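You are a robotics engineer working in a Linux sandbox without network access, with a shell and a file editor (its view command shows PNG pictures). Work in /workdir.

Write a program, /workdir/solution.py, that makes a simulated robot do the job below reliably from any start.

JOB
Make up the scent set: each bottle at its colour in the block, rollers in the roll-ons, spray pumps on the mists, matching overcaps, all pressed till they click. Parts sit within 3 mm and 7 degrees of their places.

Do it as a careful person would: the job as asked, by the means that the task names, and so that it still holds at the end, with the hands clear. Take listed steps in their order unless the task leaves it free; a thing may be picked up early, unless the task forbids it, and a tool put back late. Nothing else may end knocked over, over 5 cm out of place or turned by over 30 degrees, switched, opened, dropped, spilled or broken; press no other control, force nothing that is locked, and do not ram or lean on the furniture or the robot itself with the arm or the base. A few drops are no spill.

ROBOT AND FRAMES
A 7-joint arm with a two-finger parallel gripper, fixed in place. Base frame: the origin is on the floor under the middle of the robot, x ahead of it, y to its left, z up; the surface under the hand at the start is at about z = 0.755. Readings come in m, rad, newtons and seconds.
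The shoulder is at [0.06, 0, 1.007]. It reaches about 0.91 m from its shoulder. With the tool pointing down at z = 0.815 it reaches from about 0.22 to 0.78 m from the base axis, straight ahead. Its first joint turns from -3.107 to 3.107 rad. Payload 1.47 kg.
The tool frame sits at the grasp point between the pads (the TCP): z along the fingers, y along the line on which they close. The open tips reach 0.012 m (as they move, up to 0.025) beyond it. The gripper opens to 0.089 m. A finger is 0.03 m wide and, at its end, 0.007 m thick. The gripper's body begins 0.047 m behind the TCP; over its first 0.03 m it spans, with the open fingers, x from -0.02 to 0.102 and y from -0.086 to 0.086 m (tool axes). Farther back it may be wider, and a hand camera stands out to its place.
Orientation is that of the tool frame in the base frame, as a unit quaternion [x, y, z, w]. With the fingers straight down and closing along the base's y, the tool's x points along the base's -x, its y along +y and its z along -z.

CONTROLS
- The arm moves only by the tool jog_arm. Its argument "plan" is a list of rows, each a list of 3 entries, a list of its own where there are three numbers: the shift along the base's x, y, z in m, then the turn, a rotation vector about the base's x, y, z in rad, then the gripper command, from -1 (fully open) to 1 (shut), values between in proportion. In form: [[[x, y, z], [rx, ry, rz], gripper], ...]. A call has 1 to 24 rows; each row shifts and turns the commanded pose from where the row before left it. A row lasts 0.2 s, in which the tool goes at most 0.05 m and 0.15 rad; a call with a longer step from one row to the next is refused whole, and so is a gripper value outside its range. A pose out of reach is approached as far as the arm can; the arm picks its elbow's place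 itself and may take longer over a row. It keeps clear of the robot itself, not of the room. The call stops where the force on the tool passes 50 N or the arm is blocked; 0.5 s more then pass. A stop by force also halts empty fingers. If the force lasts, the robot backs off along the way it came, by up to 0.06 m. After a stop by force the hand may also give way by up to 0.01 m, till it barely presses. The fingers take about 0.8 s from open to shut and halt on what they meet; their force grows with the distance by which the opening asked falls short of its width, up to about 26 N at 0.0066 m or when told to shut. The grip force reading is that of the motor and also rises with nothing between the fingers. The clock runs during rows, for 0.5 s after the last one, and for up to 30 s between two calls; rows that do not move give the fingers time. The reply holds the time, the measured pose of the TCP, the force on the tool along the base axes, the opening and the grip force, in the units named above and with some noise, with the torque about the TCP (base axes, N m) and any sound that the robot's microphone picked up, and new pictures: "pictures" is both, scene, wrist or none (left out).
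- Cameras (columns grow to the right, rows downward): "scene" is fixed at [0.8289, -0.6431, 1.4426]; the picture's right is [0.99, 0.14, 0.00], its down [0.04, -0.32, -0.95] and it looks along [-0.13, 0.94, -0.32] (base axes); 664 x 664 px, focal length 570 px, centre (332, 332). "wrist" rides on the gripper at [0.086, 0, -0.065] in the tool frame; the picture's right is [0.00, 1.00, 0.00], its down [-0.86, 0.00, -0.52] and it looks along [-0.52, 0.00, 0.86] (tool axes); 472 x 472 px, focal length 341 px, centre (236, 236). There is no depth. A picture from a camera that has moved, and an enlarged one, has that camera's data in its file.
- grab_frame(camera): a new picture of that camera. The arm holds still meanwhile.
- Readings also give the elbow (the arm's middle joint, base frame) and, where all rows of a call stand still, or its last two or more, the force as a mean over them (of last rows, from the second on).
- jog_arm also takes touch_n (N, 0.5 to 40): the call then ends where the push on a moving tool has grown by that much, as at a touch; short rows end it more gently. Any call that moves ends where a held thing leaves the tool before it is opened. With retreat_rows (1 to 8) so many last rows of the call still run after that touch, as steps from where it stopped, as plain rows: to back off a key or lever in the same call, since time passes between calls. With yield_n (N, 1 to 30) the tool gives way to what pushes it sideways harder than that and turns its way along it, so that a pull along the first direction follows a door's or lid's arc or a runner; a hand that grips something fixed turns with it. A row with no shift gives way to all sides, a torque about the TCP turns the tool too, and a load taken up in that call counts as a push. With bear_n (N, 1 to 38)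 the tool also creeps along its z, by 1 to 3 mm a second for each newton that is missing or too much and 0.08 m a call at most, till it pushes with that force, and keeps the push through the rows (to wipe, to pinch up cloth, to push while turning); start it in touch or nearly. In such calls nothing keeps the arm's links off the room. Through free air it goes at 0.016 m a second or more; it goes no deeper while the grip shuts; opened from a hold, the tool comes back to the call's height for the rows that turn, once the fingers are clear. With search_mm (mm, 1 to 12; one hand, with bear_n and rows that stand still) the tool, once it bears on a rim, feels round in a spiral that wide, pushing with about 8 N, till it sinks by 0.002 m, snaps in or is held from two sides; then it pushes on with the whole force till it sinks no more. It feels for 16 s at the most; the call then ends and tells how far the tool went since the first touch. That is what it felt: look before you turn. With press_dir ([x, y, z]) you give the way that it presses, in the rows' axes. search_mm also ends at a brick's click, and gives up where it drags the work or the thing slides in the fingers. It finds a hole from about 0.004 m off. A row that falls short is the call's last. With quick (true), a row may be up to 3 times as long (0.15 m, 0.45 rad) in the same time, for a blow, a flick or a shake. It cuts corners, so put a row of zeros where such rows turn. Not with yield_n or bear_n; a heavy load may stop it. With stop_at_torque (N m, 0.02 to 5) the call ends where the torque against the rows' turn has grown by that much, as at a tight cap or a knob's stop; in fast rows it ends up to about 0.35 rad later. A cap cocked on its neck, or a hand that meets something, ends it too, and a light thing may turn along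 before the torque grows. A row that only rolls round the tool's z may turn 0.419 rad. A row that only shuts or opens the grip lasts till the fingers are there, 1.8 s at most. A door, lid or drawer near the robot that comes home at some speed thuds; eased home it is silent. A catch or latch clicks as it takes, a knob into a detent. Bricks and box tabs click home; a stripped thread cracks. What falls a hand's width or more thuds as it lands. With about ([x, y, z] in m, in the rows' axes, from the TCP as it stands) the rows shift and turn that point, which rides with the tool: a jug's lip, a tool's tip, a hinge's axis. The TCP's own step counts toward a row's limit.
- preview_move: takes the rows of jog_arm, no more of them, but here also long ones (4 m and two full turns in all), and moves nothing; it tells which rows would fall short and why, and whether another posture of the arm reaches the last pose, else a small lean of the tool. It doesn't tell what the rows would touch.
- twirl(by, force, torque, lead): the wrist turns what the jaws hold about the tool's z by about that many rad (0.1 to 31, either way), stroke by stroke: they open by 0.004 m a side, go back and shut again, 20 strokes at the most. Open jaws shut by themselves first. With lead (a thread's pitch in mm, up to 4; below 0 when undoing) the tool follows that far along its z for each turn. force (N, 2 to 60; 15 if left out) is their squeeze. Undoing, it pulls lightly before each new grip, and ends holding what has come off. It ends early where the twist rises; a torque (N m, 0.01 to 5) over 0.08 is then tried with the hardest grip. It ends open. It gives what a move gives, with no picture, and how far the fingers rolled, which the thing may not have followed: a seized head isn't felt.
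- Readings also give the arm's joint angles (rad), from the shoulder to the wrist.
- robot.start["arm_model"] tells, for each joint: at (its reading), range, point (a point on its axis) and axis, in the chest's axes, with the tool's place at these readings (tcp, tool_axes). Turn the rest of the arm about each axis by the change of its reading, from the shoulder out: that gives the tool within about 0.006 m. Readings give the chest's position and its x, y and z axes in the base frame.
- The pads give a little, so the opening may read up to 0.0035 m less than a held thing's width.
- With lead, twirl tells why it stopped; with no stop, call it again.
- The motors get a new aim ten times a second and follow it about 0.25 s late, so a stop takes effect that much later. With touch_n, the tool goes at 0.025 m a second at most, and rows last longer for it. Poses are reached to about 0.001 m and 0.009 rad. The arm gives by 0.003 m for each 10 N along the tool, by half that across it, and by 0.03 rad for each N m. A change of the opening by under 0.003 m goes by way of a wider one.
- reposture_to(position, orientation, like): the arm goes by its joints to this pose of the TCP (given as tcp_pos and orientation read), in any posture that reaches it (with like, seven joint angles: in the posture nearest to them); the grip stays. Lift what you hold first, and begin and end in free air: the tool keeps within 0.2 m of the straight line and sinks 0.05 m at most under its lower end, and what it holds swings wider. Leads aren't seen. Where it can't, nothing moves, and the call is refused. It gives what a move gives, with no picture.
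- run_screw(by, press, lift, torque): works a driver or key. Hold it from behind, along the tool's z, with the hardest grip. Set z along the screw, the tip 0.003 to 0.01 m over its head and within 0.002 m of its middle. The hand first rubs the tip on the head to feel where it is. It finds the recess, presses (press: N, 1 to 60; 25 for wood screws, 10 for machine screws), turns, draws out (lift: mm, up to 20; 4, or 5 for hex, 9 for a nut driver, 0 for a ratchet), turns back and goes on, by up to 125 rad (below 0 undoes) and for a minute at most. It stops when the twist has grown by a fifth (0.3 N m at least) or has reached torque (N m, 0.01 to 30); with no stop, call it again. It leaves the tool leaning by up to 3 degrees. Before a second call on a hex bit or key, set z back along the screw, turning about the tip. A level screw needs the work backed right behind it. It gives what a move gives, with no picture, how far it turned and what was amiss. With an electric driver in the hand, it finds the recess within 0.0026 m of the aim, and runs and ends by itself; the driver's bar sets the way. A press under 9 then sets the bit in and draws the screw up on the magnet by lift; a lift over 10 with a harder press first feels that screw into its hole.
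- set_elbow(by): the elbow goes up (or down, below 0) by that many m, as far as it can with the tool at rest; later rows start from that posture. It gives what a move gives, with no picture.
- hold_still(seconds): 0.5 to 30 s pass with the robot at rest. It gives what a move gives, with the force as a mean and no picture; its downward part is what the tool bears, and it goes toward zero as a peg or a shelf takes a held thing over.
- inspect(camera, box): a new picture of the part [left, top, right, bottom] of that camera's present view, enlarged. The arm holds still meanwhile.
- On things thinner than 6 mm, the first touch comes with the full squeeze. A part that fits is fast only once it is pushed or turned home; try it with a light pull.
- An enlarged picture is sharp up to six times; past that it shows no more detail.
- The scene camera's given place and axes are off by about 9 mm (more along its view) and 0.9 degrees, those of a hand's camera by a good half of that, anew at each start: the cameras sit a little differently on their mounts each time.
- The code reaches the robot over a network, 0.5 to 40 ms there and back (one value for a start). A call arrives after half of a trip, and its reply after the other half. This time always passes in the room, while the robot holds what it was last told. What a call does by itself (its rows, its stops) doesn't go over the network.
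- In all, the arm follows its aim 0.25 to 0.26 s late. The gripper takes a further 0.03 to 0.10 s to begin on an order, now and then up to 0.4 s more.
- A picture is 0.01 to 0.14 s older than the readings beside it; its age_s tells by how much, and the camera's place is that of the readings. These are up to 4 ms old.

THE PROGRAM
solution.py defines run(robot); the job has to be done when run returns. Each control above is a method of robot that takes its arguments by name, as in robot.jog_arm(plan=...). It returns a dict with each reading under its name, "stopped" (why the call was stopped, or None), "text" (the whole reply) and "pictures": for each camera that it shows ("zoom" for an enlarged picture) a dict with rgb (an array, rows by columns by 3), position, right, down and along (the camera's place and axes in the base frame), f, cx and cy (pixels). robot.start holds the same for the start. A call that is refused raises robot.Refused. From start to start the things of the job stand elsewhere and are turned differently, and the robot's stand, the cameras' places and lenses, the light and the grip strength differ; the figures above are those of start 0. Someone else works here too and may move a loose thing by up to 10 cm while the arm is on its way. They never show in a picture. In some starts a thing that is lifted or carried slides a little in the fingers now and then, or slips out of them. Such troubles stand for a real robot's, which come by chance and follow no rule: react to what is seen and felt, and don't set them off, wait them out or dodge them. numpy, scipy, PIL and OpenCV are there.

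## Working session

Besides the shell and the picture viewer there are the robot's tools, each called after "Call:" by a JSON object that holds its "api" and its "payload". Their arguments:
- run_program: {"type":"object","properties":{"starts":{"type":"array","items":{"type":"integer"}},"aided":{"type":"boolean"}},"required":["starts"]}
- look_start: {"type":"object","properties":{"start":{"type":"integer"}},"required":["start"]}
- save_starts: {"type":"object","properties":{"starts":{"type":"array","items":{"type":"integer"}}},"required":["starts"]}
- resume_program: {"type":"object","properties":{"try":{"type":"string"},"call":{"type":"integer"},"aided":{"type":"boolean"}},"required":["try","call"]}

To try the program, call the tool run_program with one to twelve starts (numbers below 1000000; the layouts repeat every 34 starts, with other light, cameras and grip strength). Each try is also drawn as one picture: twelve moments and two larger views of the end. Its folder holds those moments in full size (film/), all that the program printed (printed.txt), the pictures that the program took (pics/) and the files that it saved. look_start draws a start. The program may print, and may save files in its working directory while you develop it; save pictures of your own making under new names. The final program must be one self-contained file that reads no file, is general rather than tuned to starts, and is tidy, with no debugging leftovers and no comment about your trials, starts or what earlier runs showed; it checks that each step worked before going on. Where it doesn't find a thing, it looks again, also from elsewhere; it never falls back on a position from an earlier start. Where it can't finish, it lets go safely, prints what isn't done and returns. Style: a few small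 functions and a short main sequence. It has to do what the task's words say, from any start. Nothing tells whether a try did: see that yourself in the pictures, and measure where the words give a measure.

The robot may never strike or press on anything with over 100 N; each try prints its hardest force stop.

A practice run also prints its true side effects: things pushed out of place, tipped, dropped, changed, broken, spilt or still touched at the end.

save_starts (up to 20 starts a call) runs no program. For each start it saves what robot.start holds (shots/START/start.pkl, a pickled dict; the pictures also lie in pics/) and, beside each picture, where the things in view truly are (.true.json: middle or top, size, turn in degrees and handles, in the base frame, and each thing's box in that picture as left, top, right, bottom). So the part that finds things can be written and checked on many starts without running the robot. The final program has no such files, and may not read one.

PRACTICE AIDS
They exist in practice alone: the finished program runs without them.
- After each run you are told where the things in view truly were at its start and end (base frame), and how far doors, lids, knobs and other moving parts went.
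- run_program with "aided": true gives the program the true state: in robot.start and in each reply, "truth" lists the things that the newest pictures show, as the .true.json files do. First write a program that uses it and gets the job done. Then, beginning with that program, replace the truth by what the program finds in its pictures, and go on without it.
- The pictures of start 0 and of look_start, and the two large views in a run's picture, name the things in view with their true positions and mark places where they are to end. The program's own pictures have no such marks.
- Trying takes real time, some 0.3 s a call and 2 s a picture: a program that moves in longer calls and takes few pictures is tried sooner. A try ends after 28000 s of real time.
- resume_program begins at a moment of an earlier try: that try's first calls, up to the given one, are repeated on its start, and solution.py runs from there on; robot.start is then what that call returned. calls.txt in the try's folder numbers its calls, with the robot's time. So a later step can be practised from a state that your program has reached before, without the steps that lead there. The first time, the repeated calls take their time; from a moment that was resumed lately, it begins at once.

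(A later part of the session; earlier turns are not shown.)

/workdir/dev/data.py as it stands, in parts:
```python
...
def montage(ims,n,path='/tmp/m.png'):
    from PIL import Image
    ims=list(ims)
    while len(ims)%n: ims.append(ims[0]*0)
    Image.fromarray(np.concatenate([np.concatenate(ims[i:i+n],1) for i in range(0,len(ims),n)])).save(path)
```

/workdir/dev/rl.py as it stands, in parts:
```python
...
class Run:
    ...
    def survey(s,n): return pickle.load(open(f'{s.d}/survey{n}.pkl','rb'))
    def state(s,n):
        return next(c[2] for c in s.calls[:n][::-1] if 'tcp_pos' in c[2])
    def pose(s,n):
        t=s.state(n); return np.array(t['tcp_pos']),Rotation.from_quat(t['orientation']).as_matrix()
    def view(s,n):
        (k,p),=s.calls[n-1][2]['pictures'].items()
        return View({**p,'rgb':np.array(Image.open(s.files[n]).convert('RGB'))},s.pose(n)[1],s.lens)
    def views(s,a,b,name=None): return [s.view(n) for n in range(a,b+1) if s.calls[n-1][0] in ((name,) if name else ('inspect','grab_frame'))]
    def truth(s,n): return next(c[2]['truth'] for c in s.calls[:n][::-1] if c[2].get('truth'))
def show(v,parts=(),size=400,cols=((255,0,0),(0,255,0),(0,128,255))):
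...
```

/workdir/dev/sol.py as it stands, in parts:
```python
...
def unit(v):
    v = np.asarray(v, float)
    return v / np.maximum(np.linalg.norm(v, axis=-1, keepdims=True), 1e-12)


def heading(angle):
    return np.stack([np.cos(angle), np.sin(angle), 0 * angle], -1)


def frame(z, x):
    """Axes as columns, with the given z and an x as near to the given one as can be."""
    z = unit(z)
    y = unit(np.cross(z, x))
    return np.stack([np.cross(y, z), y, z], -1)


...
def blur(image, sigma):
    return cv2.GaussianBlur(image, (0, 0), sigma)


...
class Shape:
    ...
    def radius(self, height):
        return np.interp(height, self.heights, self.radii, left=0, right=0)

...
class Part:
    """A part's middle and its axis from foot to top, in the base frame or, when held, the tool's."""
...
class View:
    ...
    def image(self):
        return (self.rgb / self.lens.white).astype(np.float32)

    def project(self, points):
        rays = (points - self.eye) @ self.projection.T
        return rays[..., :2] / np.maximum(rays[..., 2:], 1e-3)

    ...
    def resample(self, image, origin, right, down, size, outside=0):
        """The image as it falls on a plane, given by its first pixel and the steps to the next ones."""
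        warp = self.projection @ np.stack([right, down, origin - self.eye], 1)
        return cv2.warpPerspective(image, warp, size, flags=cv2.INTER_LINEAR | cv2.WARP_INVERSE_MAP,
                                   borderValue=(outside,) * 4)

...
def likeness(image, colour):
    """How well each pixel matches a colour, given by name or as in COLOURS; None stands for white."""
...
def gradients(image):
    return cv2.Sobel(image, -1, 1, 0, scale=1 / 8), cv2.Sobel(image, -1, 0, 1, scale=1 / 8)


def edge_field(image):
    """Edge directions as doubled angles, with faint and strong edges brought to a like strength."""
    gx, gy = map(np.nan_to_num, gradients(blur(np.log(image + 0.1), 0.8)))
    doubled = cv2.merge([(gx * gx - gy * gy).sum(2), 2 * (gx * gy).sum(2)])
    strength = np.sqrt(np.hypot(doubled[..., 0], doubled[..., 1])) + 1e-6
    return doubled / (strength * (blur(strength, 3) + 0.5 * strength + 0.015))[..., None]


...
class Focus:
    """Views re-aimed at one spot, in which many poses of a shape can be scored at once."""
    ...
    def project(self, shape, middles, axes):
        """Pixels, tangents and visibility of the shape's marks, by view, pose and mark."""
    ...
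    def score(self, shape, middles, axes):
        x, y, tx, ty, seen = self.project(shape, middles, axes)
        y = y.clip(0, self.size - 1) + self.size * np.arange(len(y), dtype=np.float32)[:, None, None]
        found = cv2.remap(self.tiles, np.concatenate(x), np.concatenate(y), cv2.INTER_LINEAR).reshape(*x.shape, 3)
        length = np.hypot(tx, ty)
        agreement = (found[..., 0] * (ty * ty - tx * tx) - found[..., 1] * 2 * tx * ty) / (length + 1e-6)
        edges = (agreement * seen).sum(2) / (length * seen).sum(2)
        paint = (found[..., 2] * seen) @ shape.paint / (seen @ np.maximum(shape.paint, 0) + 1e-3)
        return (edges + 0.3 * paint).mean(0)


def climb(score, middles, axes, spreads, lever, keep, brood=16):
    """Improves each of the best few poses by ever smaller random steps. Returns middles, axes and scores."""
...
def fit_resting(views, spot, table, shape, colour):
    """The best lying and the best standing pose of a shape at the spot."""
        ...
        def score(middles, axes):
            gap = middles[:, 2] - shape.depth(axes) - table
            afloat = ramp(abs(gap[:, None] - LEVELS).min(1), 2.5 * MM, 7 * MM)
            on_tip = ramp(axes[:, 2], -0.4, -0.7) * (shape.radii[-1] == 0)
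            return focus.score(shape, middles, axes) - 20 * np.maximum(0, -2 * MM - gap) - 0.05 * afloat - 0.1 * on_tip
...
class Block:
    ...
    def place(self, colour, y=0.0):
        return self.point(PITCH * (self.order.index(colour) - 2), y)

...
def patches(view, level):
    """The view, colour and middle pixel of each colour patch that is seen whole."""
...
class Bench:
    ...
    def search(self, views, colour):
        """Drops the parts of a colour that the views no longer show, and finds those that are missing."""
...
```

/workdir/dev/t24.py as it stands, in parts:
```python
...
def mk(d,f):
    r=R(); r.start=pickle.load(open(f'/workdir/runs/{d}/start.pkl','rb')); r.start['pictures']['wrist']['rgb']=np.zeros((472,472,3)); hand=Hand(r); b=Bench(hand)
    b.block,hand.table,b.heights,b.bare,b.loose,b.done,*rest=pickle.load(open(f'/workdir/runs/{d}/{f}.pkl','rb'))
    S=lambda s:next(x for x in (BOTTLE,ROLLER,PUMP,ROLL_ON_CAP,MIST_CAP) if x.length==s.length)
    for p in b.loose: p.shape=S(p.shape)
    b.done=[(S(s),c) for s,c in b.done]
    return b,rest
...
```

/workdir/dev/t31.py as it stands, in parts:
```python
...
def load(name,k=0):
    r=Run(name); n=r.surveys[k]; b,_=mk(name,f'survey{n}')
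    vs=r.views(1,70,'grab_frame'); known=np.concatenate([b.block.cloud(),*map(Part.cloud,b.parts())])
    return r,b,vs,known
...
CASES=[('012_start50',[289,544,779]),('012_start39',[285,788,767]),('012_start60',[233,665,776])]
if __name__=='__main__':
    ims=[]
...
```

```bash
cd /workdir/dev; cat >> rl.py <<'E'
def crop(v,p,half=0.03,size=250,parts=()):
    p=np.array(p)*1e-3
    ax=frame(p-v.eye,v.tool_axes[:,1]); px=2*half/size; right,down=ax.T[:2]*px
    im=(v.resample(v.image(),p-(right+down)*size/2,right,down,(size,size))*200).clip(0,255).astype(np.uint8)
    for q,c in zip(parts,((255,0,0),(0,255,0))):
        side=unit(np.cross(q.axis,v.eye-q.middle))
        for sg in (1,-1):
            pts=q.middle+np.outer(q.shape.heights-q.shape.length/2,q.axis)+sg*np.outer(q.shape.radii,side)
            r=(pts-v.eye)@ax; uv=r[:,:2]/r[:,2:]*np.linalg.norm(p-v.eye)/px+size/2
            cv2.polylines(im,[(uv*16).astype(np.int32)],False,c,1,cv2.LINE_AA,4)
    return im
E
python - <<'E'
from rl import *
r=Run('012_start34'); q=Run('012_start60'); w=Run('012_start38')
ims=[crop(v,[717,279,762]) for v in r.views(165,170)]+[crop(v,[546,464,770]) for v in r.views(177,182)]
ims+=[crop(v,[116,772,786],0.045) for v in q.views(81,86)]
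n=int([l for l in open(w.d+'/log.txt') if ' fit ' in l and '750.8' in l][0][1:].split()[0])
ims+=[crop(v,[751,248,762]) for v in w.views(n-5,n)]
ims+=[crop(r.view(n),[400.8,298.9,763.4]) for n in (523,525,527)]
z=Run('012_start50'); ims+=[crop(z.view(447),[348,434,872]),crop(q.view(673),[247,545,890],0.05),crop(w.view(742),z.truth(447)[0]['centre'] and (w.pose(742)[0]-[0,0,.01])*1e3)]
montage(ims,6)
E
```

```text
(no output)
```

View /tmp/m.png

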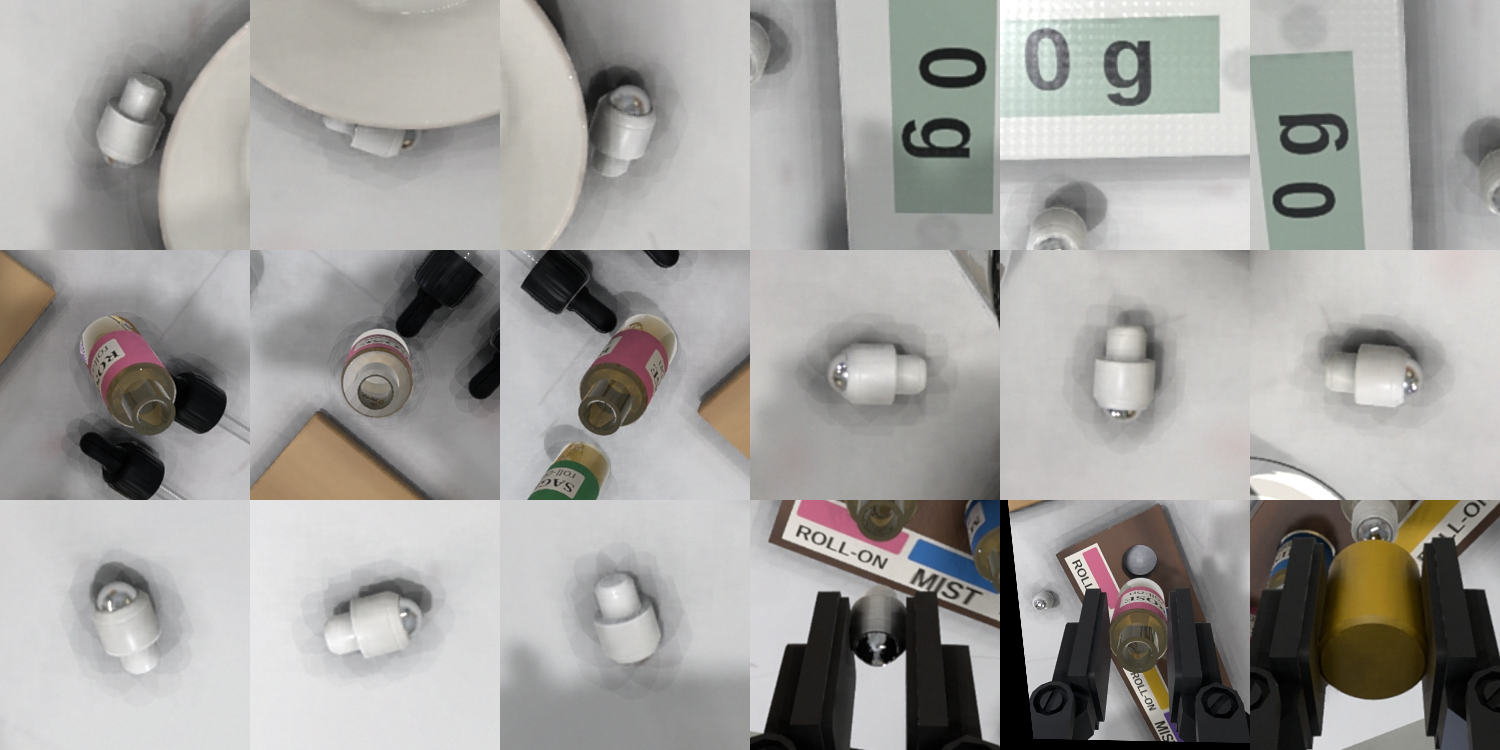

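```bash
cd /workdir/dev; cat > bed.py <<'E'
"""test bed of inspections"""
from rl import *
import re,sol
RUNS={}
def run_of(n):
    if n not in RUNS: RUNS[n]=Run(n)
    return RUNS[n]
def cases(pat='012*'):
    out=[]
    for d in sorted(glob.glob('/workdir/runs/'+pat)):
        name=os.path.basename(d)
        for l in open(d+'/log.txt'):
            m=re.match(r'\[(\d+) \d+s\] (fit|rej) \[(.*?)\] -> (\w+)\s+(\w+) \[(.*?)\] ax (\d+) sc ([\d.]+) \d+ ?(~.*)?',l)
            if m:
                t=re.search(r'~(.*) d\[(.*?)\] tilt (\d+)',m[9] or ''); d3=np.array(t[2].split(),float) if t else None
                true=bool(t) and np.linalg.norm(d3)<8 and any(k in t[1] for k in ('scent bottle','roller','pump','overcap'))
                out.append(dict(run=name,n=int(m[1]),ok=m[2]=='fit',spot=np.array(m[3].split(),float)*1e-3,shape=m[4],colour=None if m[5]=='None' else m[5],mid=np.array(m[6].split(),float)*1e-3,ax=int(m[7]),sc=float(m[8]),true=true,name=t[1] if t else '',tm=(np.array(m[6].split(),float)-d3)*1e-3 if t else None,tilt=int(t[3]) if t else None))
    return out
def shapes_for(c):
    if c['colour'] is None: return [sol.ROLLER,sol.PUMP]
    return [sol.BOTTLE,sol.MIST_CAP if c['colour'] in('blue','purple') else sol.ROLL_ON_CAP]
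def views_of(c):
    r=run_of(c['run']); ns=[n for n in range(c['n'],c['n']-14,-1) if r.calls[n-1][0]=='inspect'][:3]
    return [r.view(n) for n in ns[::-1]], r.survey(r.surveys[0])[1]
def refit(c,shapes=None):
    vs,table=views_of(c)
    return sorted([p for s in shapes or shapes_for(c) for p in sol.fit_resting(vs,c['spot'],table,s,c['colour'])],key=lambda p:-p.score)
E
python - <<'E'
from bed import *
C=cases(); print(len(C))
for c in sorted([c for c in C if not c['true'] and c['sc']>0.44],key=lambda c:-c['sc']): print(c['run'][-2:],c['n'],c['shape'],c['colour'],c['mid']*1e3,c['ax'],c['sc'],c['name'],c['ok'])
print([(c['run'][-2:],c['n'],c['shape'],c['sc']) for c in C if c['true'] and not c['ok']])
E
```

```text
422
48 140 spray None [591.9 443.7 788.6] 164 0.55  False
34 727 roller None [590.5 442.1 773.9] 23 0.54  False
38 170 roller None [658.  371.8 772. ] 12 0.54  False
38 452 roller None [659.1 371.6 772.9] 26 0.54  False
38 305 roller None [659.4 371.3 773. ] 27 0.53  False
34 799 spray None [473.9 354.9 764.5] 92 0.52  False
34 1099 roller None [589.8 442.  774.1] 26 0.52  False
48 158 roller None [545.7 489.4 765.8] 0 0.52  False
50 659 roller None [556.1 333.7 765.2] 0 0.52  False
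34 176 roller None [589.7 441.9 774. ] 19 0.51  False
34 182 roller None [545.8 464.1 770.5] 89 0.51 roller ball plug False
34 254 spray None [474.1 355.8 765.2] 91 0.51  False
34 497 roller None [539.7 470.1 769.4] 89 0.51  False
34 811 spray None [888.1 262.5 761.8] 84 0.51  False
34 898 roller None [589.6 441.7 774.3] 22 0.51  False
34 982 spray None [470.8 357.6 774.5] 98 0.51  False
38 182 roller None [615.  418.3 765.1] 0 0.51  False
38 188 roller None [618.9 414.2 770.5] 53 0.51  False
50 176 roller None [552.6 335.9 766.1] 112 0.51  False
34 194 roller None [546.3 489.4 766.7] 0 0.5  False
34 218 spray None [201.2 758.7 761.2] 81 0.5  False
34 509 roller None [589.4 442.1 773.3] 14 0.5  False
34 521 roller None [546.5 489.1 767. ] 0 0.5  False
34 545 spray None [214.5 751.3 763.1] 84 0.5  False
34 557 spray None [205.9 755.6 761.9] 83 0.5  False
34 715 roller None [550.9 484.7 771.7] 55 0.5  False
34 751 spray None [203.8 757.  761.7] 82 0.5  False
34 817 spray None [494.8 417.1 767.2] 95 0.5  False
34 916 spray None [542.1 456.7 772.5] 75 0.5  False
34 934 spray None [193.  765.9 764.8] 92 0.5  False
34 940 spray None [221.1 742.1 765.6] 88 0.5  False
34 1105 spray None [548.5 448.9 763.9] 81 0.5  False
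38 329 roller None [615.  418.2 765.9] 0 0.5  False
42 176 roller None [543.  393.  768.8] 86 0.5  False
42 182 roller None [544.5 417.7 765.3] 0 0.5  False
50 182 roller None [588.4 299.  772. ] 114 0.5  False
34 206 spray None [214.7 751.3 763.3] 87 0.49  False
34 593 spray None [464.6 345.1 767.1] 88 0.49  False
35 176 roller None [450.9 510.  766.5] 0 0.49  False
35 182 roller None [480.2 478.4 767.9] 0 0.49  False
38 323 roller None [622.4 408.5 766. ] 37 0.49  False
34 212 spray None [756.6 295.9 772. ] 85 0.48  False
34 260 spray None [256.1 769.2 766.1] 83 0.48  False
34 739 spray None [210.5 754.5 765.3] 92 0.48  False
34 757 spray None [756.1 294.8 772.1] 87 0.48  False
34 805 spray None [246.5 514.3 774. ] 92 0.48  False
34 928 spray None [756.5 295.6 772.6] 85 0.48  False
37 170 roller None [450.6 439.9 767.4] 0 0.48  False
38 194 roller None [838.4 225.  767.3] 0 0.48  False
38 335 roller None [838.6 224.5 766.2] 28 0.48  False
34 200 roller None [781.5 291.9 765.8] 15 0.47  False
34 242 spray None [212.5 818.4 762.1] 84 0.47  False
34 491 roller None [437.7 597.7 774. ] 17 0.47  False
34 515 spray None [698.2 607.1 773.2] 90 0.47  False
34 533 spray None [756.3 294.4 772.2] 88 0.47  False
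34 551 spray None [789.9 284.1 775.8] 92 0.47  False
34 611 spray None [812.  467.4 802. ] 108 0.47  False
34 733 roller None [678.7 604.  765.9] 114 0.47  False
34 793 roller None [668.  402.4 795.7] 0 0.47  False
34 922 spray None [689.8 617.1 772.3] 92 0.47  False
34 1006 spray None [791.4 285.4 775.3] 94 0.47  False
42 170 spray None [666.  565.2 773. ] 91 0.47  False
34 188 spray None [693.8 609.  777.2] 92 0.46  False
34 224 spray None [714.4 590.2 772.9] 91 0.46  False
34 563 spray None [719.4 585.3 773.1] 86 0.46  False
34 575 roller None [685.8 391.3 772.3] 105 0.46  False
34 745 roller None [780.9 293.3 765.5] 12 0.46  False
34 763 spray None [209.9 818.6 767.9] 94 0.46  False
34 769 spray None [716.7 588.2 773.3] 94 0.46  False
34 958 spray None [208.6 819.2 765.8] 85 0.46  False
34 964 roller None [667.1 407.7 794.9] 0 0.46  False
35 188 roller None [572.6 634.5 770.2] 90 0.46  False
38 152 roller None [505.3 528.2 776. ] 15 0.46  False
38 200 spray None [762.7 539.7 773.9] 92 0.46  False
38 365 spray None [296.  683.1 764.9] 89 0.46  False
38 446 roller None [506.3 526.5 773.9] 17 0.46  False
39 164 roller None [471.7 634.7 776.5] 18 0.46 small funnel False
50 164 roller None [432.8 456.4 765.1] 34 0.46  False
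50 653 roller None [448.9 467.8 796.7] 0 0.46  False
61 164 roller None [331.4 631.4 773.8] 11 0.46  False
34 236 roller None [684.1 398.2 761.7] 77 0.45  False
34 539 roller None [197.2 867.  789.4] 91 0.45  False
34 569 spray None [210.5 818.  770.3] 83 0.45  False
34 581 roller None [250.4 796.7 769.4] 92 0.45  False
34 599 spray None [697.4 594.7 793.3] 89 0.45  False
34 709 roller None [438.3 598.2 776.6] 12 0.45  False
34 781 roller None [679.8 396.8 764.2] 113 0.45  False
34 787 spray None [233.8 791.6 763.3] 82 0.45  False
34 904 roller None [440.5 603.  777. ] 32 0.45  False
34 952 spray None [233.4 791.2 763.5] 89 0.45  False
34 976 spray None [667.4 638.4 773.6] 75 0.45  False
37 140 roller None [328.1 557.4 772.9] 38 0.45  False
38 218 spray None [227.3 686.  764.5] 89 0.45  False
38 311 roller None [536.2 533.2 764.6] 31 0.45  False
38 347 spray None [756.8 544.4 775.7] 102 0.45  False
38 359 spray None [259.9 716.  766.7] 73 0.45  False
[('34', 170, 'roller', 0.49), ('34', 503, 'roller', 0.48), ('34', 721, 'roller', 0.49), ('34', 910, 'roller', 0.49), ('34', 1093, 'roller', 0.5), ('38', 176, 'roller', 0.58), ('38', 317, 'roller', 0.6), ('39', 86, 'bottle', 0.56), ('60', 86, 'bottle', 0.59), ('60', 92, 'overca', 0.84), ('60', 104, 'overca', 0.49), ('60', 116, 'overca', 0.9), ('60', 128, 'bottle', 0.43), ('60', 140, 'overca', 0.87), ('60', 194, 'bottle', 0.6), ('60', 502, 'bottle', 0.57), ('60', 508, 'overca', 0.8), ('60', 532, 'overca', 0.82), ('60', 538, 'bottle', 0.47)]
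```

```bash
cd /workdir/dev; cat > t33.py <<'E'
from bed import *
import sys
C=[c for c in cases() if c['colour'] is None and (c['true'] and c['sc']<0.70 or not c['true'] and c['sc']>=0.5)]
k=int(sys.argv[1]); out=[]
for c in C[k::2]:
    sh=[ROLLER] if c['shape']=='roller' else [PUMP]
    p=refit(c,sh)[0]; out.append((c,p.middle,p.axis,p.score))
pickle.dump(out,open(f'/tmp/white{k}.pkl','wb')); print(len(out))
E
export OMP_NUM_THREADS=1 OPENBLAS_NUM_THREADS=1; time (python t33.py 0 & python t33.py 1; wait)
python - <<'E'
from bed import *
W=sum([pickle.load(open(f'/tmp/white{k}.pkl','rb')) for k in (0,1)],[])
T=sorted([w for w in W if w[0]['true']],key=lambda w:w[3])
print([(w[0]['run'][-2:],w[0]['n'],w[0]['shape'],round(float(w[3]),2)) for w in T])
ims=[]
for c,m,a,s in [T[0],T[5],T[7],T[9]]:
    vs,_=views_of(c); ims+=[crop(v,m*1e3,0.018,330,[Part(ROLLER if c['shape']=='roller' else PUMP,None,m,a)]) for v in vs[::2]]
montage(ims,4)
E
```

```text
30
31
[('34', 503, 'roller', 0.48), ('34', 170, 'roller', 0.49), ('34', 721, 'roller', 0.49), ('34', 910, 'roller', 0.49), ('34', 1093, 'roller', 0.5), ('38', 176, 'roller', 0.58), ('38', 317, 'roller', 0.6), ('34', 527, 'roller', 0.6), ('38', 458, 'roller', 0.63), ('60', 975, 'spray', 0.64), ('60', 254, 'roller', 0.65), ('35', 194, 'spray', 0.66), ('60', 934, 'spray', 0.66), ('50', 687, 'roller', 0.67), ('60', 960, 'spray', 0.67), ('50', 533, 'roller', 0.67), ('60', 902, 'spray', 0.68), ('60', 230, 'spray', 0.68), ('48', 176, 'roller', 0.68), ('48', 349, 'roller', 0.68), ('37', 158, 'roller', 0.69), ('42', 146, 'roller', 0.69), ('60', 919, 'spray', 0.69), ('39', 170, 'roller', 0.69), ('34', 152, 'roller', 0.7)]
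real	0m29.429s
user	0m54.530s
sys	0m1.652s
```

View /tmp/m.png

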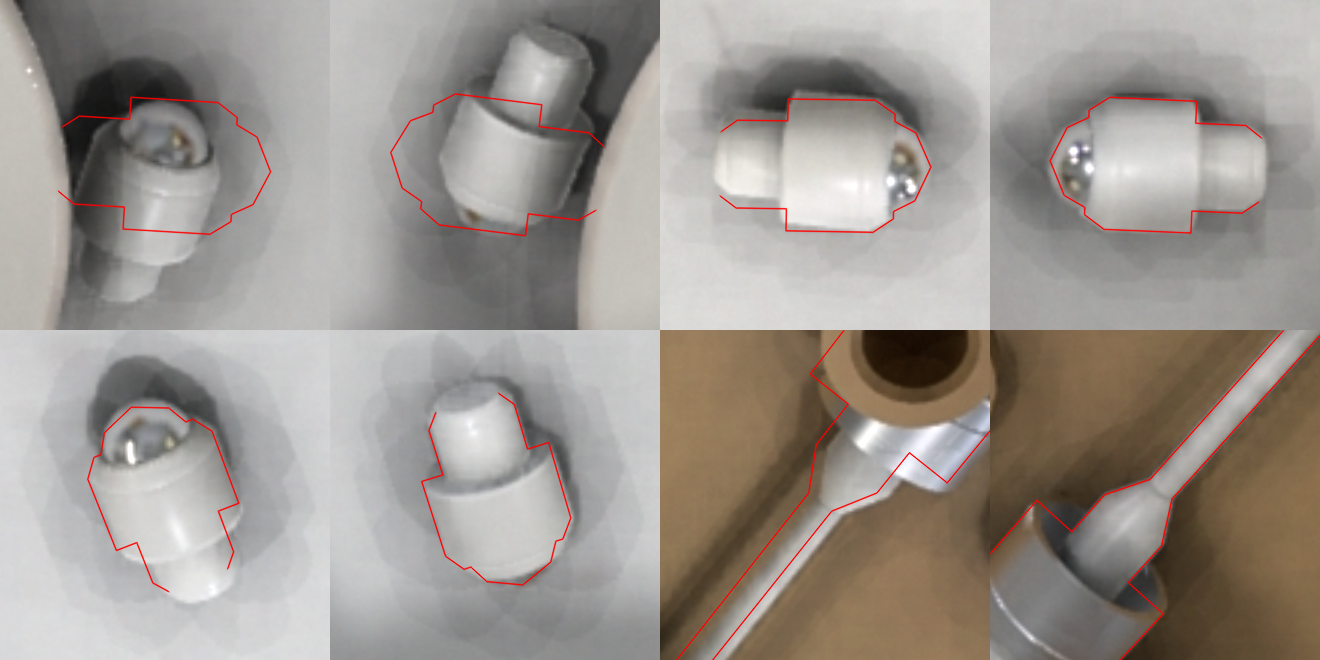

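```bash
cd /workdir/dev; cat > t34.py <<'E'
from bed import *
import sys
from t24 import mk
SH=np.array([(i,j) for i in np.arange(-2,2.01,.2) for j in np.arange(-2,2.01,.2)])*MM
C=cases()
for name in sorted({c['run'] for c in C})[int(sys.argv[1])::2]:
    r=run_of(name); b,_=mk(name,f'survey{r.surveys[0]}'); S=[]
    for p in b.loose:
        c=[c for c in C if c['run']==name and c['ok'] and np.linalg.norm(c['mid']-p.middle)<2e-4][0]
        vs,_=views_of(c); row=[]; sc=[]
        for v in vs:
            f=Focus([v],p.middle,0.05,0.25*MM,p.colour,1.0); ax=frame(p.middle-v.eye,v.tool_axes[:,1])
            s=f.score(p.shape,p.middle+SH@ax.T[:2],np.tile(p.axis,(len(SH),1))); row.append(SH[s.argmax()]*1e3); sc.append((s[len(s)//2],s.max()))
        S.append(np.r_[np.ravel(row),np.mean(sc,0)])
    S=np.array(S); d=S[:,:6].reshape(-1,2)
    np.set_printoptions(precision=2)
    print(name[-2:],'mean shift',np.median(d,0),'sd',d.std(0),'score',S[:,6].mean().round(2),'->',S[:,7].mean().round(2),'lens',r.lens.shift*1e3,np.degrees(Rotation.from_matrix(r.lens.twist).as_rotvec()))
E
export OMP_NUM_THREADS=1 OPENBLAS_NUM_THREADS=1; time (python t34.py 0 & python t34.py 1; wait)
```

```text
34 mean shift [ 0.2 -0. ] sd [0.15 0.18] score 0.77 -> 0.79 lens [ 15.9    8.89 -12.78] [-0.06 -0.2   0.46]
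37 mean shift [-0. -0.] sd [0.13 0.14] score 0.78 -> 0.79 lens [  9.17  -2.79 -15.35] [-0.69 -0.11 -0.42]
39 mean shift [-0. -0.] sd [0.19 0.39] score 0.76 -> 0.78 lens [ 4.62  2.85 -7.35] [-0.56 -0.34 -0.04]
42 mean shift [-0. -0.] sd [0.17 0.15] score 0.74 -> 0.76 lens [-0.11 -0.3  -0.9 ] [-0.07 -0.37  0.  ]
48 mean shift [-0.2 -0. ] sd [0.12 0.13] score 0.76 -> 0.77 lens [ 1.   -0.76 -0.26] [-0.23  0.19 -0.11]
60 mean shift [ 0.4 -0. ] sd [0.36 0.39] score 0.7 -> 0.79 lens [ 1.87  5.44 -0.35] [ 0.44 -0.57 -0.09]
35 mean shift [-0. -0.] sd [0.15 0.15] score 0.75 -> 0.77 lens [-3.91  2.08  7.  ] [ 0.1  -0.23 -0.34]
38 mean shift [-0. -0.] sd [0.16 0.17] score 0.74 -> 0.75 lens [ -2.85   1.24 -10.73] [-0.23  0.26 -0.38]
40 mean shift [-0. -0.] sd [0.29 0.21] score 0.74 -> 0.78 lens [-7.97  4.83  2.73] [-0.12 -0.7  -0.11]
46 mean shift [-0. -0.] sd [0.2  0.14] score 0.77 -> 0.79 lens [-8.49  1.99  9.8 ] [-0.03  0.12  0.38]
50 mean shift [-0. -0.] sd [0.19 0.17] score 0.74 -> 0.75 lens [-1.07  5.56 -1.12] [-0.51 -0.01  0.27]
61 mean shift [-0. -0.] sd [0.16 0.13] score 0.75 -> 0.76 lens [-1.73 -1.92  2.23] [-1.23  0.35 -0.01]
real	0m23.748s
user	0m44.196s
sys	0m0.852s
```

```bash
cd /workdir/dev; cat > t35.py <<'E'
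from bed import *
np.set_printoptions(precision=2)
for name in ('012_start60','012_start40','012_start37'):
    r=run_of(name); block=r.survey(r.surveys[0])[0]
    vs=r.views(1,75,'grab_frame'); print(name,len(vs),r.lens.white)
    for i,v in enumerate(vs):
        s=list(patches(v,0.7825))
        if s: print('  ',i,' '.join(c[0]+'%5.1f,%4.1f'%tuple(v.project(block.place(c))-px) for _,c,px in s))
r=run_of('012_start60'); vs=r.views(1,75,'grab_frame'); montage([show(v,size=472) for v in vs[-2:]],2)
E
python t35.py | cut -c1-100
```

```text
012_start60 37 [127.85 136.18 141.52]
   2 p  0.5, 0.0 g  0.1, 0.2
   3 p  0.4,-0.1 b  0.2,-0.2 y  0.1,-0.3 p  0.3,-0.4 g  0.4,-0.5
   4 p  0.2, 0.3 b  0.0, 0.2 y  0.1, 0.3 p  0.3, 0.3
   7 p -1.0,-0.3 b -1.0,-0.5
   8 p -0.2,-0.0 b -0.2,-0.0 y -0.1, 0.0 p  0.1, 0.2
   9 p -0.1, 0.0 b -0.3, 0.0 y -0.3,-0.0 p -0.1, 0.0 g -0.4,-0.0
   10 b -0.3, 0.1 y -0.4, 0.1 p -0.3, 0.1 g -0.4, 0.1
   11 g -1.1, 0.2
   19 g  1.0,-0.3
   20 y -0.4,-0.3 p  0.1, 0.5 g -0.3, 0.3
   21 p  0.5,-0.4 b  0.1,-0.3 y  0.2,-0.1 p  0.4, 0.1
   22 p  1.8, 0.2
   27 p -3.7,-0.4
   28 p  0.6, 0.2 b  0.4, 0.3
   35 p -0.2,-0.0 b -0.2, 0.1 y  0.0,-0.1 p  0.1,-0.1 g  0.3,-0.3
   36 p  0.1, 0.2 b  0.1, 0.1 y -0.0, 0.1 p -0.1,-0.1 g -0.2,-0.1
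012_start40 37 [126.49 136.29 138.01]
   2 b  0.6, 1.0
   3 g  0.7,-0.1
   8 p  0.5,-0.1 b  0.4,-0.2
   9 p  0.1, 0.2 b -0.0, 0.1 y  0.1, 0.1 p  0.3, 0.2 g  0.3, 0.1
   10 p -0.7,-0.1 b -0.8,-0.1 y -0.9,-0.1 p -0.6,-0.2 g -1.0,-0.2
   11 y  0.2, 0.4 p  0.2, 0.4 g -0.1, 0.4
   18 g  1.3,-0.2
   19 y  1.6,-0.1 p  1.5, 0.1 g  1.2, 0.4
   20 p  3.1,-1.0 b  2.8,-0.8 y  2.5,-0.6 p  3.1,-0.3
   21 p -0.1, 0.2 b  0.1, 0.1
   28 p -2.0,-0.2 b -2.0,-0.3
   29 p -2.9, 0.3 b -3.1,-0.0 y -3.0,-0.3 p -2.9,-0.5 g -3.4,-0.8
   30 b -1.8, 0.3 y -1.9, 0.2 p -1.9, 0.1 g -2.1,-0.1
   31 p -2.1, 1.1 g -2.8, 0.7
   35 p -0.2, 0.0 b -0.1, 0.1 y -0.0, 0.1 p -0.1, 0.0 g  0.2,-0.0
   36 p  0.0,-0.4 b  0.0,-0.2 y -0.0,-0.1 p -0.0,-0.1 g  0.0, 0.1
012_start37 37 [147.67 149.82 156.26]
   2 y  0.2,-0.0 p  0.2, 0.0 g  0.0, 0.1
   3 p  0.0,-0.2 b -0.1,-0.2 y -0.2,-0.1 p -0.1,-0.1 g -0.3,-0.1
   4 p  0.1, 0.1 b -0.1, 0.1 y -0.0, 0.1 p -0.0, 0.2
   5 p  0.7, 0.2
   7 p  0.1, 0.2 y -0.2,-0.1
   8 p -0.4,-0.1 b -0.6,-0.3 y -0.6,-0.3
   9 p -0.1, 0.2 b -0.3, 0.1 y -0.4, 0.1 p -0.1, 0.1 g -0.3, 0.1
   10 p -0.6,-0.3 g -0.4,-0.4
   19 g -0.1,-0.1
   20 y  0.5,-0.0 p  0.8, 0.0 g  0.3, 0.0
   21 p  0.5, 0.1 b  0.4, 0.1 y  0.3, 0.1 p  0.4, 0.2
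   22 p -0.0,-0.1 b -0.3,-0.2
   23 p -0.3, 0.2
   35 p  0.1, 0.1 b  0.1, 0.1 y -0.0, 0.1 p  0.1, 0.1 g  0.1,-0.0
   36 p -0.1,-0.3 b  0.0,-0.2 y  0.1,-0.1 p  0.2,-0.1 g  0.2,-0.1
```

```bash
cd /workdir/dev; python - <<'E'
from bed import *
np.set_printoptions(precision=2)
for name in ('012_start60','012_start40','012_start37','012_start39','012_start48'):
    r=run_of(name); out=[]
    for n in range(2,200):
        k,kw,rep=r.calls[n-1]
        if rep.get('pictures') and r.calls[n-2][0]=='reposture_to':
            p=list(rep['pictures'].values())[0]; pos,ax=r.pose(n-1); prev=r.pose(n-2)[0] if n>2 else pos
            out.append((p['age_s'],*(ax.T@(p['position']-pos)*1e3)))
    out=np.array(out); print(name,'age',out[:,0].min(),out[:,0].mean().round(3),out[:,0].max(),'eye sd',out[:,1:].std(0))
print(r.calls[1][2].keys()); print(r.calls[1][2]['text']); print(r.calls[0][2]['clock'],r.calls[2][2]['clock'],r.calls[4][2]['clock'])
E
```

```text
012_start60 age 0.076 0.093 0.109 eye sd [0.56 0.7  0.27]
012_start40 age 0.062 0.078 0.094 eye sd [0.57 0.68 0.24]
012_start37 age 0.019 0.036 0.052 eye sd [0.65 0.75 0.29]
012_start39 age 0.093 0.109 0.125 eye sd [0.74 0.78 0.33]
012_start48 age 0.012 0.03 0.045 eye sd [0.47 0.58 0.27]
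dict_keys(['stopped', 'text', 'taken', 'truth', 'pictures'])
taken
3.1 4.3 5.5
```

```bash
cd /workdir/dev; python - <<'E'
from bed import *
np.set_printoptions(precision=2)
for name in ('012_start60','012_start40','012_start37','012_start39'):
    r=run_of(name); out={'jog_arm':[],'reposture_to':[]}; eyes=[]
    for n in range(3,len(r.calls)):
        k,kw,rep=r.calls[n-1]
        if rep.get('pictures') and r.calls[n-2][0] in out and 'tcp_pos' in r.calls[n-2][2]:
            p=list(rep['pictures'].values())[0]; pos,ax=r.pose(n-1); prev=r.pose(n-2)[0]
            out[r.calls[n-2][0]].append((*(ax.T@(p['position']-pos)*1e3),*(ax.T@unit(pos-prev))))
    for k,o in out.items():
        o=np.array(o); d=o[:,:3]-o[:,:3].mean(0); print(name,k,len(o),'eye sd',d.std(0),'along motion',np.mean((d*o[:,3:]).sum(1)).round(2))
    # still rows
    d=[np.array(r.calls[n][2]['tcp_pos'])-r.state(n)['tcp_pos'] for n in range(3,len(r.calls)) if r.calls[n][0]=='jog_arm' and len(r.calls[n][1]['plan'])==1 and not np.any(r.calls[n][1]['plan'][0][0]) and r.calls[n][1]['plan'][0][2]==-1]
    print('   still drift sd',np.std(d,0)*1e3,len(d))
E
```

```text
012_start60 jog_arm 44 eye sd [0.74 0.51 0.43] along motion -0.18
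012_start60 reposture_to 325 eye sd [0.55 0.67 0.27] along motion -0.17
   still drift sd [0.28 0.32 0.56] 20
012_start40 jog_arm 74 eye sd [0.62 0.56 0.33] along motion -0.04
012_start40 reposture_to 176 eye sd [0.53 0.6  0.24] along motion -0.14
   still drift sd [0.25 0.27 0.4 ] 22
012_start37 jog_arm 48 eye sd [0.31 0.59 0.31] along motion 0.12
012_start37 reposture_to 109 eye sd [0.65 0.72 0.29] along motion -0.21
   still drift sd [0.23 0.18 0.39] 16
012_start39 jog_arm 56 eye sd [0.65 0.68 0.39] along motion -0.06
012_start39 reposture_to 174 eye sd [0.69 0.79 0.33] along motion -0.08
   still drift sd [0.39 0.38 0.44] 25
```

```bash
cd /workdir/dev; python - <<'E'
from bed import *
np.set_printoptions(precision=2)
for name in ('012_start60','012_start40','012_start37','012_start39'):
    r=run_of(name); A=[];B=[];K=[];W=[]
    for n in range(3,len(r.calls)):
        k,kw,rep=r.calls[n-1]
        if rep.get('pictures') and 'tcp_pos' in r.calls[n-2][2]:
            p=list(rep['pictures'].values())[0]; pos,ax=r.pose(n-1)
            A.append(np.c_[ax,np.eye(3)]); B.append((p['position']-pos)*1e3); K.append(r.calls[n-2][0]=='jog_arm')
            W.append(Rotation.from_matrix(ax.T@frame(p['along'],p['right'])))
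    A=np.array(A);B=np.array(B);K=np.array(K); x=np.linalg.lstsq(A.reshape(-1,6),B.ravel())[0]; e=B-A@x
    W=Rotation.concatenate(W); w=(W*W.mean().inv()).as_rotvec()*1e3
    print(name,x,'res jog',e[K].std(0),'rep',e[~K].std(0),'rot mrad',w[K].std(0),w[~K].std(0))
print(p['position'],p['along'],p['right']); print(e[:12],w[:12])
E
```

```text
012_start60 [ 86.3    0.02 -64.67   0.7    0.64   0.49] res jog [0.2  0.17 0.19] rep [0.18 0.18 0.16] rot mrad [1.38 1.16 1.11] [1.22 1.45 0.82]
012_start40 [ 86.33   0.01 -64.72   0.91   0.13   0.42] res jog [0.19 0.18 0.18] rep [0.23 0.19 0.16] rot mrad [0.84 0.89 0.78] [0.97 0.87 0.76]
012_start37 [ 83.81   0.05 -60.58   0.55   0.91   0.5 ] res jog [0.19 0.15 0.21] rep [0.21 0.23 0.16] rot mrad [1.06 1.09 0.73] [1.11 0.98 0.78]
012_start39 [ 86.32   0.02 -64.66  -0.14   1.07   0.57] res jog [0.16 0.16 0.2 ] rep [0.34 0.36 0.21] rot mrad [1.2  1.13 0.85] [1.4  1.19 0.99]
[0.32 0.66 0.95] [ 0.26 -0.45 -0.86] [ 0.87  0.5  -0.  ]
[[ 0.25  0.14 -0.05]
 [-0.02  0.15 -0.04]
 [-0.01  0.03  0.03]
 [ 0.38  0.04  0.03]
 [ 0.29 -0.15  0.12]
 [-0.25  0.06 -0.09]
 [-0.05 -0.    0.21]
 [ 0.01 -0.25 -0.01]
 [-0.1   0.1  -0.21]
 [ 0.2  -0.07  0.04]
 [-0.12 -0.19 -0.2 ]
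 [-0.14 -0.    0.02]] [[-1.   -0.44  0.25]
 [ 0.03 -0.13 -1.1 ]
 [ 2.05  0.6  -0.38]
 [ 1.78  0.3   0.02]
 [ 1.36 -1.32  0.96]
 [ 0.41  0.13 -0.78]
 [-0.05 -1.17  0.42]
 [ 0.73  0.1   0.85]
 [-0.43 -0.7   0.55]
 [ 0.63  0.37 -1.42]
 [-0.92 -0.47  0.24]
 [-0.08  0.59 -1.67]]
```

```bash
cd /workdir/dev; cat > t36.py <<'E'
from bed import *
import sys,inspect,textwrap
from multiprocessing import Pool
W=sum([pickle.load(open(f'/tmp/white{k}.pkl','rb')) for k in (0,1)],[])
W=[w for w in W if (w[0]['true'] and w[3]<0.685) or (not w[0]['true'] and w[0]['sc']>0.505)]
SRC=open('sol.py').read()
def variant(subs):
    s=SRC
    for a,b in subs:
        assert a in s,a
        s=s.replace(a,b)
    exec(compile(s,'sol','exec'),sol.__dict__)
AGG=("return (edges + 0.3 * paint).mean(0)","scores = edges + 0.3 * paint\n        return scores.mean(0) + %s * (np.median(scores, 0) - scores.min(0))")
def agg(k): return (AGG[0],AGG[1]%k)
def job(a):
    subs,i=a; variant(subs); c=W[i][0]
    p=refit(c,[sol.ROLLER] if c['shape']=='roller' else [sol.PUMP])[0]
    return p.score,np.linalg.norm(p.middle-c['tm'])*1e3 if c['true'] else 0
def test(label,subs):
    with Pool(2) as P: R=np.array(P.map(job,[(subs,i) for i in range(len(W))]))
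    t=np.array([w[0]['true'] for w in W]); dish=np.array([w[0]['true'] and w[3]<0.55 for w in W])
    np.set_printoptions(precision=2)
    print(label,'\n  dish',R[dish,0],R[dish,1].round(1),'\n  true',np.sort(R[t&~dish,0])[:8],'maxerr %.1f'%R[t&~dish,1].max(),'\n  false',np.sort(R[~t,0])[::-1][:8],flush=True)
if __name__=='__main__':
    test('agg .25',[agg(0.25)])
    test('floor .007',[("+ 0.015))","+ 0.007))")])
    test('both',[agg(0.25),("+ 0.015))","+ 0.007))")])
    test('both, sat',[agg(0.25),("(blur(strength, 3) + 0.5 * strength + 0.015)","(0.5*blur(strength, 3) + 0.9 * strength + 0.007)")])
E
export OMP_NUM_THREADS=1 OPENBLAS_NUM_THREADS=1; time python t36.py
```

```text
agg .25 
  dish [0.51 0.53 0.6  0.53 0.61] [3.6 2.2 1.7 3.9 1.6] 
  true [0.6  0.62 0.63 0.64 0.68 0.68 0.7  0.7 ] maxerr 4.6 
  false [0.61 0.6  0.6  0.59 0.59 0.58 0.57 0.57]
floor .007 
  dish [0.5  0.51 0.5  0.51 0.5 ] [3.4 3.  2.9 4.2 3. ] 
  true [0.6  0.62 0.62 0.65 0.65 0.68 0.68 0.68] maxerr 4.9 
  false [0.56 0.55 0.55 0.54 0.54 0.54 0.53 0.53]
both 
  dish [0.53 0.55 0.53 0.54 0.54] [ 3.6  2.2 11.2  3.7  2.1] 
  true [0.63 0.65 0.65 0.65 0.69 0.7  0.72 0.73] maxerr 5.5 
  false [0.62 0.61 0.61 0.61 0.6  0.6  0.58 0.57]
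both, sat 
  dish [0.53 0.55 0.53 0.55 0.55] [ 3.6  2.2 11.1  8.6  2.2] 
  true [0.62 0.63 0.64 0.64 0.66 0.67 0.69 0.71] maxerr 4.9 
  false [0.6  0.6  0.58 0.58 0.57 0.57 0.56 0.56]
real	1m19.351s
user	2m21.543s
sys	0m3.837s
```

```bash
cd /workdir/dev; cat > t37.py <<'E'
from t36 import *
def spark(tau,w,sg=0.7):
    return [("likeness(np.nan_to_num(image), colour)])","likeness(np.nan_to_num(image), colour) * (1 if colour else 1 - sparkle(np.nan_to_num(image, nan=1), %s * MM / pixel))])"%sg),
    ("def white_blobs(","""def sparkle(image, scale):
    gx, gy = gradients(blur(np.log(image[..., 1] + 0.15), 0.7))
    xx, xy, yy = (blur(term, scale) for term in (gx * gx, gx * gy, gy * gy))
    weakest = np.sqrt(np.maximum((xx + yy) / 2 - np.hypot((xx - yy) / 2, xy), 0))
    return np.tanh((weakest * scale / %s) ** 2)

def white_blobs("""%tau),
    ("[(9, 16, 0.5), (17, 18.5, 1)]","[(9, 16, 1), (20.3, 22, -%s)]"%w)]
if __name__=='__main__':
    test('s .06 w.5',spark(0.06,0.5))
    test('s .06 w.5 agg',spark(0.06,0.5)+[agg(0.25)])
    test('s .04 w.7 agg',spark(0.04,0.7)+[agg(0.25)])
    test('s .1 w.5 agg',spark(0.1,0.5,1.0)+[agg(0.25)])
E
export OMP_NUM_THREADS=1 OPENBLAS_NUM_THREADS=1; time python t37.py
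```

```text
s .06 w.5 
  dish [0.46 0.39 0.45 0.43 0.44] [1.6 4.1 1.6 1.6 1.7] 
  true [0.5  0.51 0.52 0.56 0.57 0.58 0.58 0.6 ] maxerr 2.5 
  false [0.51 0.51 0.51 0.5  0.47 0.47 0.47 0.46]
s .06 w.5 agg 
  dish [0.45 0.41 0.43 0.47 0.43] [3.7 3.9 4.3 1.5 4.4] 
  true [0.52 0.55 0.57 0.57 0.59 0.63 0.63 0.64] maxerr 2.8 
  false [0.53 0.53 0.52 0.52 0.51 0.49 0.49 0.49]
s .04 w.7 agg 
  dish [0.48 0.41 0.41 0.46 0.41] [ 1.5 19.2  4.3  1.4  4.3] 
  true [0.51 0.53 0.54 0.55 0.58 0.59 0.6  0.61] maxerr 2.7 
  false [0.52 0.52 0.52 0.5  0.49 0.49 0.48 0.48]
s .1 w.5 agg 
  dish [0.44 0.41 0.43 0.47 0.43] [3.7 4.  4.4 1.6 4.4] 
  true [0.52 0.55 0.56 0.57 0.59 0.62 0.62 0.64] maxerr 1.8 
  false [0.52 0.52 0.51 0.5  0.5  0.5  0.49 0.49]
real	1m25.759s
user	2m33.621s
sys	0m3.644s
```

```bash
cd /workdir/dev; cat > t38.py <<'E'
from t37 import *
L=[w for w in sum([pickle.load(open(f'/tmp/white{k}.pkl','rb')) for k in (0,1)],[]) if w[0]['true'] and w[0]['tilt']>45 and w[0]['shape']=='roller']
def job(a):
    subs,i=a; variant(subs); c=L[i][0]; vs,table=views_of(c); R=sol.ROLLER
    f=sol.Focus(vs,c['tm'],0.03,0.25*MM,None,1.0); sc=lambda m,a:f.score(R,m,a)
    ang=np.radians(np.arange(0,360,4)); M=c['tm']+np.array([[x,y,0] for x in(-1.5,0,1.5) for y in (-1.5,0,1.5)])*MM+[.0005,.0005,.0003]
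    mids=np.repeat(M,len(ang),0); axs=np.tile(heading(ang),(9,1))
    m,a,s=sol.climb(sc,mids,axs,np.geomspace(.6,.1,10)*MM,0.008,10,20)
    m2,a2,s2=sol.climb(sc,m[0]+np.outer(np.arange(-4,5),a[0])*MM,np.tile(-a[0],(9,1)),np.geomspace(.6,.1,10)*MM,0.008,5,20)
    p=refit(c,[R])[0]
    return '%s/%d best %.2f (%.1f) flip %.2f fit %.2f (%.1f, %.0f)'%(c['run'][-2:],c['n'],s[0],np.linalg.norm(m[0]-c['tm'])*1e3,s2[0],p.score,np.linalg.norm(p.middle-c['tm'])*1e3,np.degrees(np.arccos(np.clip(p.axis@a[0],-1,1))))
for label,subs in (('base',[]),('spark',spark(0.06,0.35))):
    with Pool(2) as P: print(label,*P.map(job,[(subs,i) for i in range(len(L))]),sep='\n  ')
E
export OMP_NUM_THREADS=1 OPENBLAS_NUM_THREADS=1; time python t38.py
```

```text
base
  34/503 best 0.55 (1.6) flip 0.49 fit 0.48 (3.3, 77)
  34/910 best 0.55 (1.7) flip 0.48 fit 0.49 (2.9, 80)
  38/458 best 0.64 (1.3) flip 0.50 fit 0.63 (1.3, 1)
  34/170 best 0.55 (1.6) flip 0.51 fit 0.49 (2.9, 81)
  34/527 best 0.60 (2.4) flip 0.53 fit 0.60 (2.4, 0)
  34/721 best 0.53 (1.5) flip 0.47 fit 0.49 (3.7, 78)
  34/1093 best 0.55 (1.6) flip 0.50 fit 0.49 (2.4, 81)
  38/176 best 0.58 (1.8) flip 0.47 fit 0.58 (1.7, 0)
  38/317 best 0.60 (1.1) flip 0.51 fit 0.60 (1.2, 1)
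  50/533 best 0.67 (1.8) flip 0.52 fit 0.67 (1.7, 0)
  50/687 best 0.67 (1.6) flip 0.56 fit 0.66 (1.6, 2)
spark
  34/503 best 0.47 (1.6) flip 0.36 fit 0.47 (1.6, 0)
  34/910 best 0.45 (1.6) flip 0.35 fit 0.46 (1.7, 0)
  38/458 best 0.57 (1.3) flip 0.39 fit 0.57 (1.3, 1)
  34/170 best 0.46 (1.6) flip 0.37 fit 0.46 (1.6, 0)
  34/527 best 0.52 (2.4) flip 0.42 fit 0.52 (2.5, 0)
  34/721 best 0.45 (1.6) flip 0.34 fit 0.45 (1.6, 0)
  34/1093 best 0.46 (1.7) flip 0.36 fit 0.46 (1.6, 0)
  38/176 best 0.52 (1.9) flip 0.37 fit 0.52 (0.8, 14)
  38/317 best 0.53 (1.0) flip 0.36 fit 0.53 (1.1, 0)
  50/533 best 0.61 (1.8) flip 0.40 fit 0.60 (1.8, 1)
  50/687 best 0.58 (1.7) flip 0.42 fit 0.58 (1.6, 0)
real	0m13.796s
user	0m23.497s
sys	0m0.797s
```

```bash
cd /workdir/dev; cat > t39.py <<'E'
from bed import *
import re,collections
def depth(shape,a,mid,w):
    """deepest inset (mm) of the contact line within the pad, and length at insets"""
    ax=np.array([np.sin(a),0,-np.cos(a)]); out=[]
    hs=np.arange(0,shape.length,2e-4); ok=abs(2*shape.radius(hs)-w)<0.7*MM
    p=(mid+np.outer(hs[ok]-shape.length/2,ax))*1e3
    ins=np.minimum(15-abs(p[:,0]),25-p[:,2]); return ins.max(),[round((ins>k).sum()*.2) for k in (0,3,6)]
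R=collections.defaultdict(list)
for d in sorted(glob.glob('/workdir/runs/012*')):
    g=None
    for l in open(d+'/log.txt'):
        m=re.search(r'GRASP (\w+).*? w (\d+) tilt (\d+) roll (\S+) a (\S+) \[(.*?)\]',l)
        if m: g=m
        if g and ('picked' in l or 'did not close' in l or 'slipped' in l):
            sh={'bottle':BOTTLE,'roller':ROLLER,'spray':PUMP,'overca':ROLL_ON_CAP}[g[1]]
            w=min(2*sh.radii,key=lambda x:abs(x-int(g[2])*MM))
            dd=depth(sh,np.radians(float(g[5])),np.array(g[6].split(),float)*MM,w)
            if dd[0]<6 or 'picked' not in l: R[(g[1],g[2],g[5].strip('-'),round(dd[0],1).item(),str(dd[1]))].append(('ok' if 'picked' in l else 'FAIL'+d[-2:])+('r' if abs(float(g[4]))>5 else ''))
            g=None
for k,v in sorted(R.items()): print(k,dict(collections.Counter(v)))
E
python t39.py; for s in 38:642 48:400 50:709 60:848; do grep -B8 "did not close" ../runs/012_start${s%:*}/log.txt | grep GRASP | cut -c1-20 | head -3; done
```

```text
('bottle', '24', '0', 5.0, '[23, 20, 0]') {'ok': 1}
('bottle', '24', '15', 5.8, '[19, 14, 0]') {'ok': 1}
('bottle', '24', '150', 2.8, '[9, 0, 0]') {'okr': 1}
('bottle', '24', '52', 5.9, '[12, 7, 0]') {'ok': 1}
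('bottle', '24', '82', 4.9, '[23, 16, 0]') {'ok': 1}
('overca', '25', '0', 6.0, '[30, 27, 0]') {'ok': 1}
('overca', '25', '60', 3.9, '[13, 3, 0]') {'okr': 1}
('overca', '25', '7', 4.9, '[31, 16, 0]') {'ok': 1}
('roller', '14', '30', 4.8, '[9, 4, 0]') {'ok': 1}
('roller', '14', '38', 3.5, '[8, 1, 0]') {'ok': 2}
('roller', '14', '52', 3.0, '[5, 0, 0]') {'ok': 1}
('roller', '14', '90', 5.5, '[10, 10, 0]') {'ok': 1}
('spray', '19', '30', 1.6, '[5, 0, 0]') {'okr': 1}
('spray', '19', '30', 4.4, '[10, 5, 0]') {'ok': 2}
('spray', '19', '30', 5.6, '[10, 7, 0]') {'ok': 11}
('spray', '19', '37', 5.2, '[9, 6, 0]') {'ok': 1}
('spray', '19', '38', 4.9, '[9, 5, 0]') {'ok': 3}
('spray', '19', '45', 2.2, '[5, 0, 0]') {'okr': 1}
('spray', '19', '45', 2.2, '[6, 0, 0]') {'ok': 1, 'okr': 1}
('spray', '19', '45', 4.2, '[6, 2, 0]') {'ok': 1}
('spray', '19', '90', 3.5, '[13, 13, 0]') {'okr': 1}
('spray', '3', '105', 1.9, '[9, 0, 0]') {'FAIL60': 1, 'FAIL60r': 1}
('spray', '3', '90', 0.5, '[21, 0, 0]') {'FAIL50r': 1}
('spray', '3', '90', 0.5, '[23, 0, 0]') {'FAIL38r': 1}
('spray', '3', '90', 0.5, '[30, 0, 0]') {'FAIL60r': 1}
('spray', '3', '90', 2.5, '[30, 0, 0]') {'okr': 1, 'FAIL48r': 1}
('spray', '3', '90', 4.5, '[30, 24, 0]') {'FAIL60r': 1}
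('spray', '3', '90', 5.5, '[24, 21, 0]') {'okr': 1}
[642 851s] GRASP spr
[425 653s] GRASP spr
[709 1126s] GRASP sp
[848 1246s] GRASP sp
[885 1321s] GRASP sp
[902 1353s] GRASP sp
```

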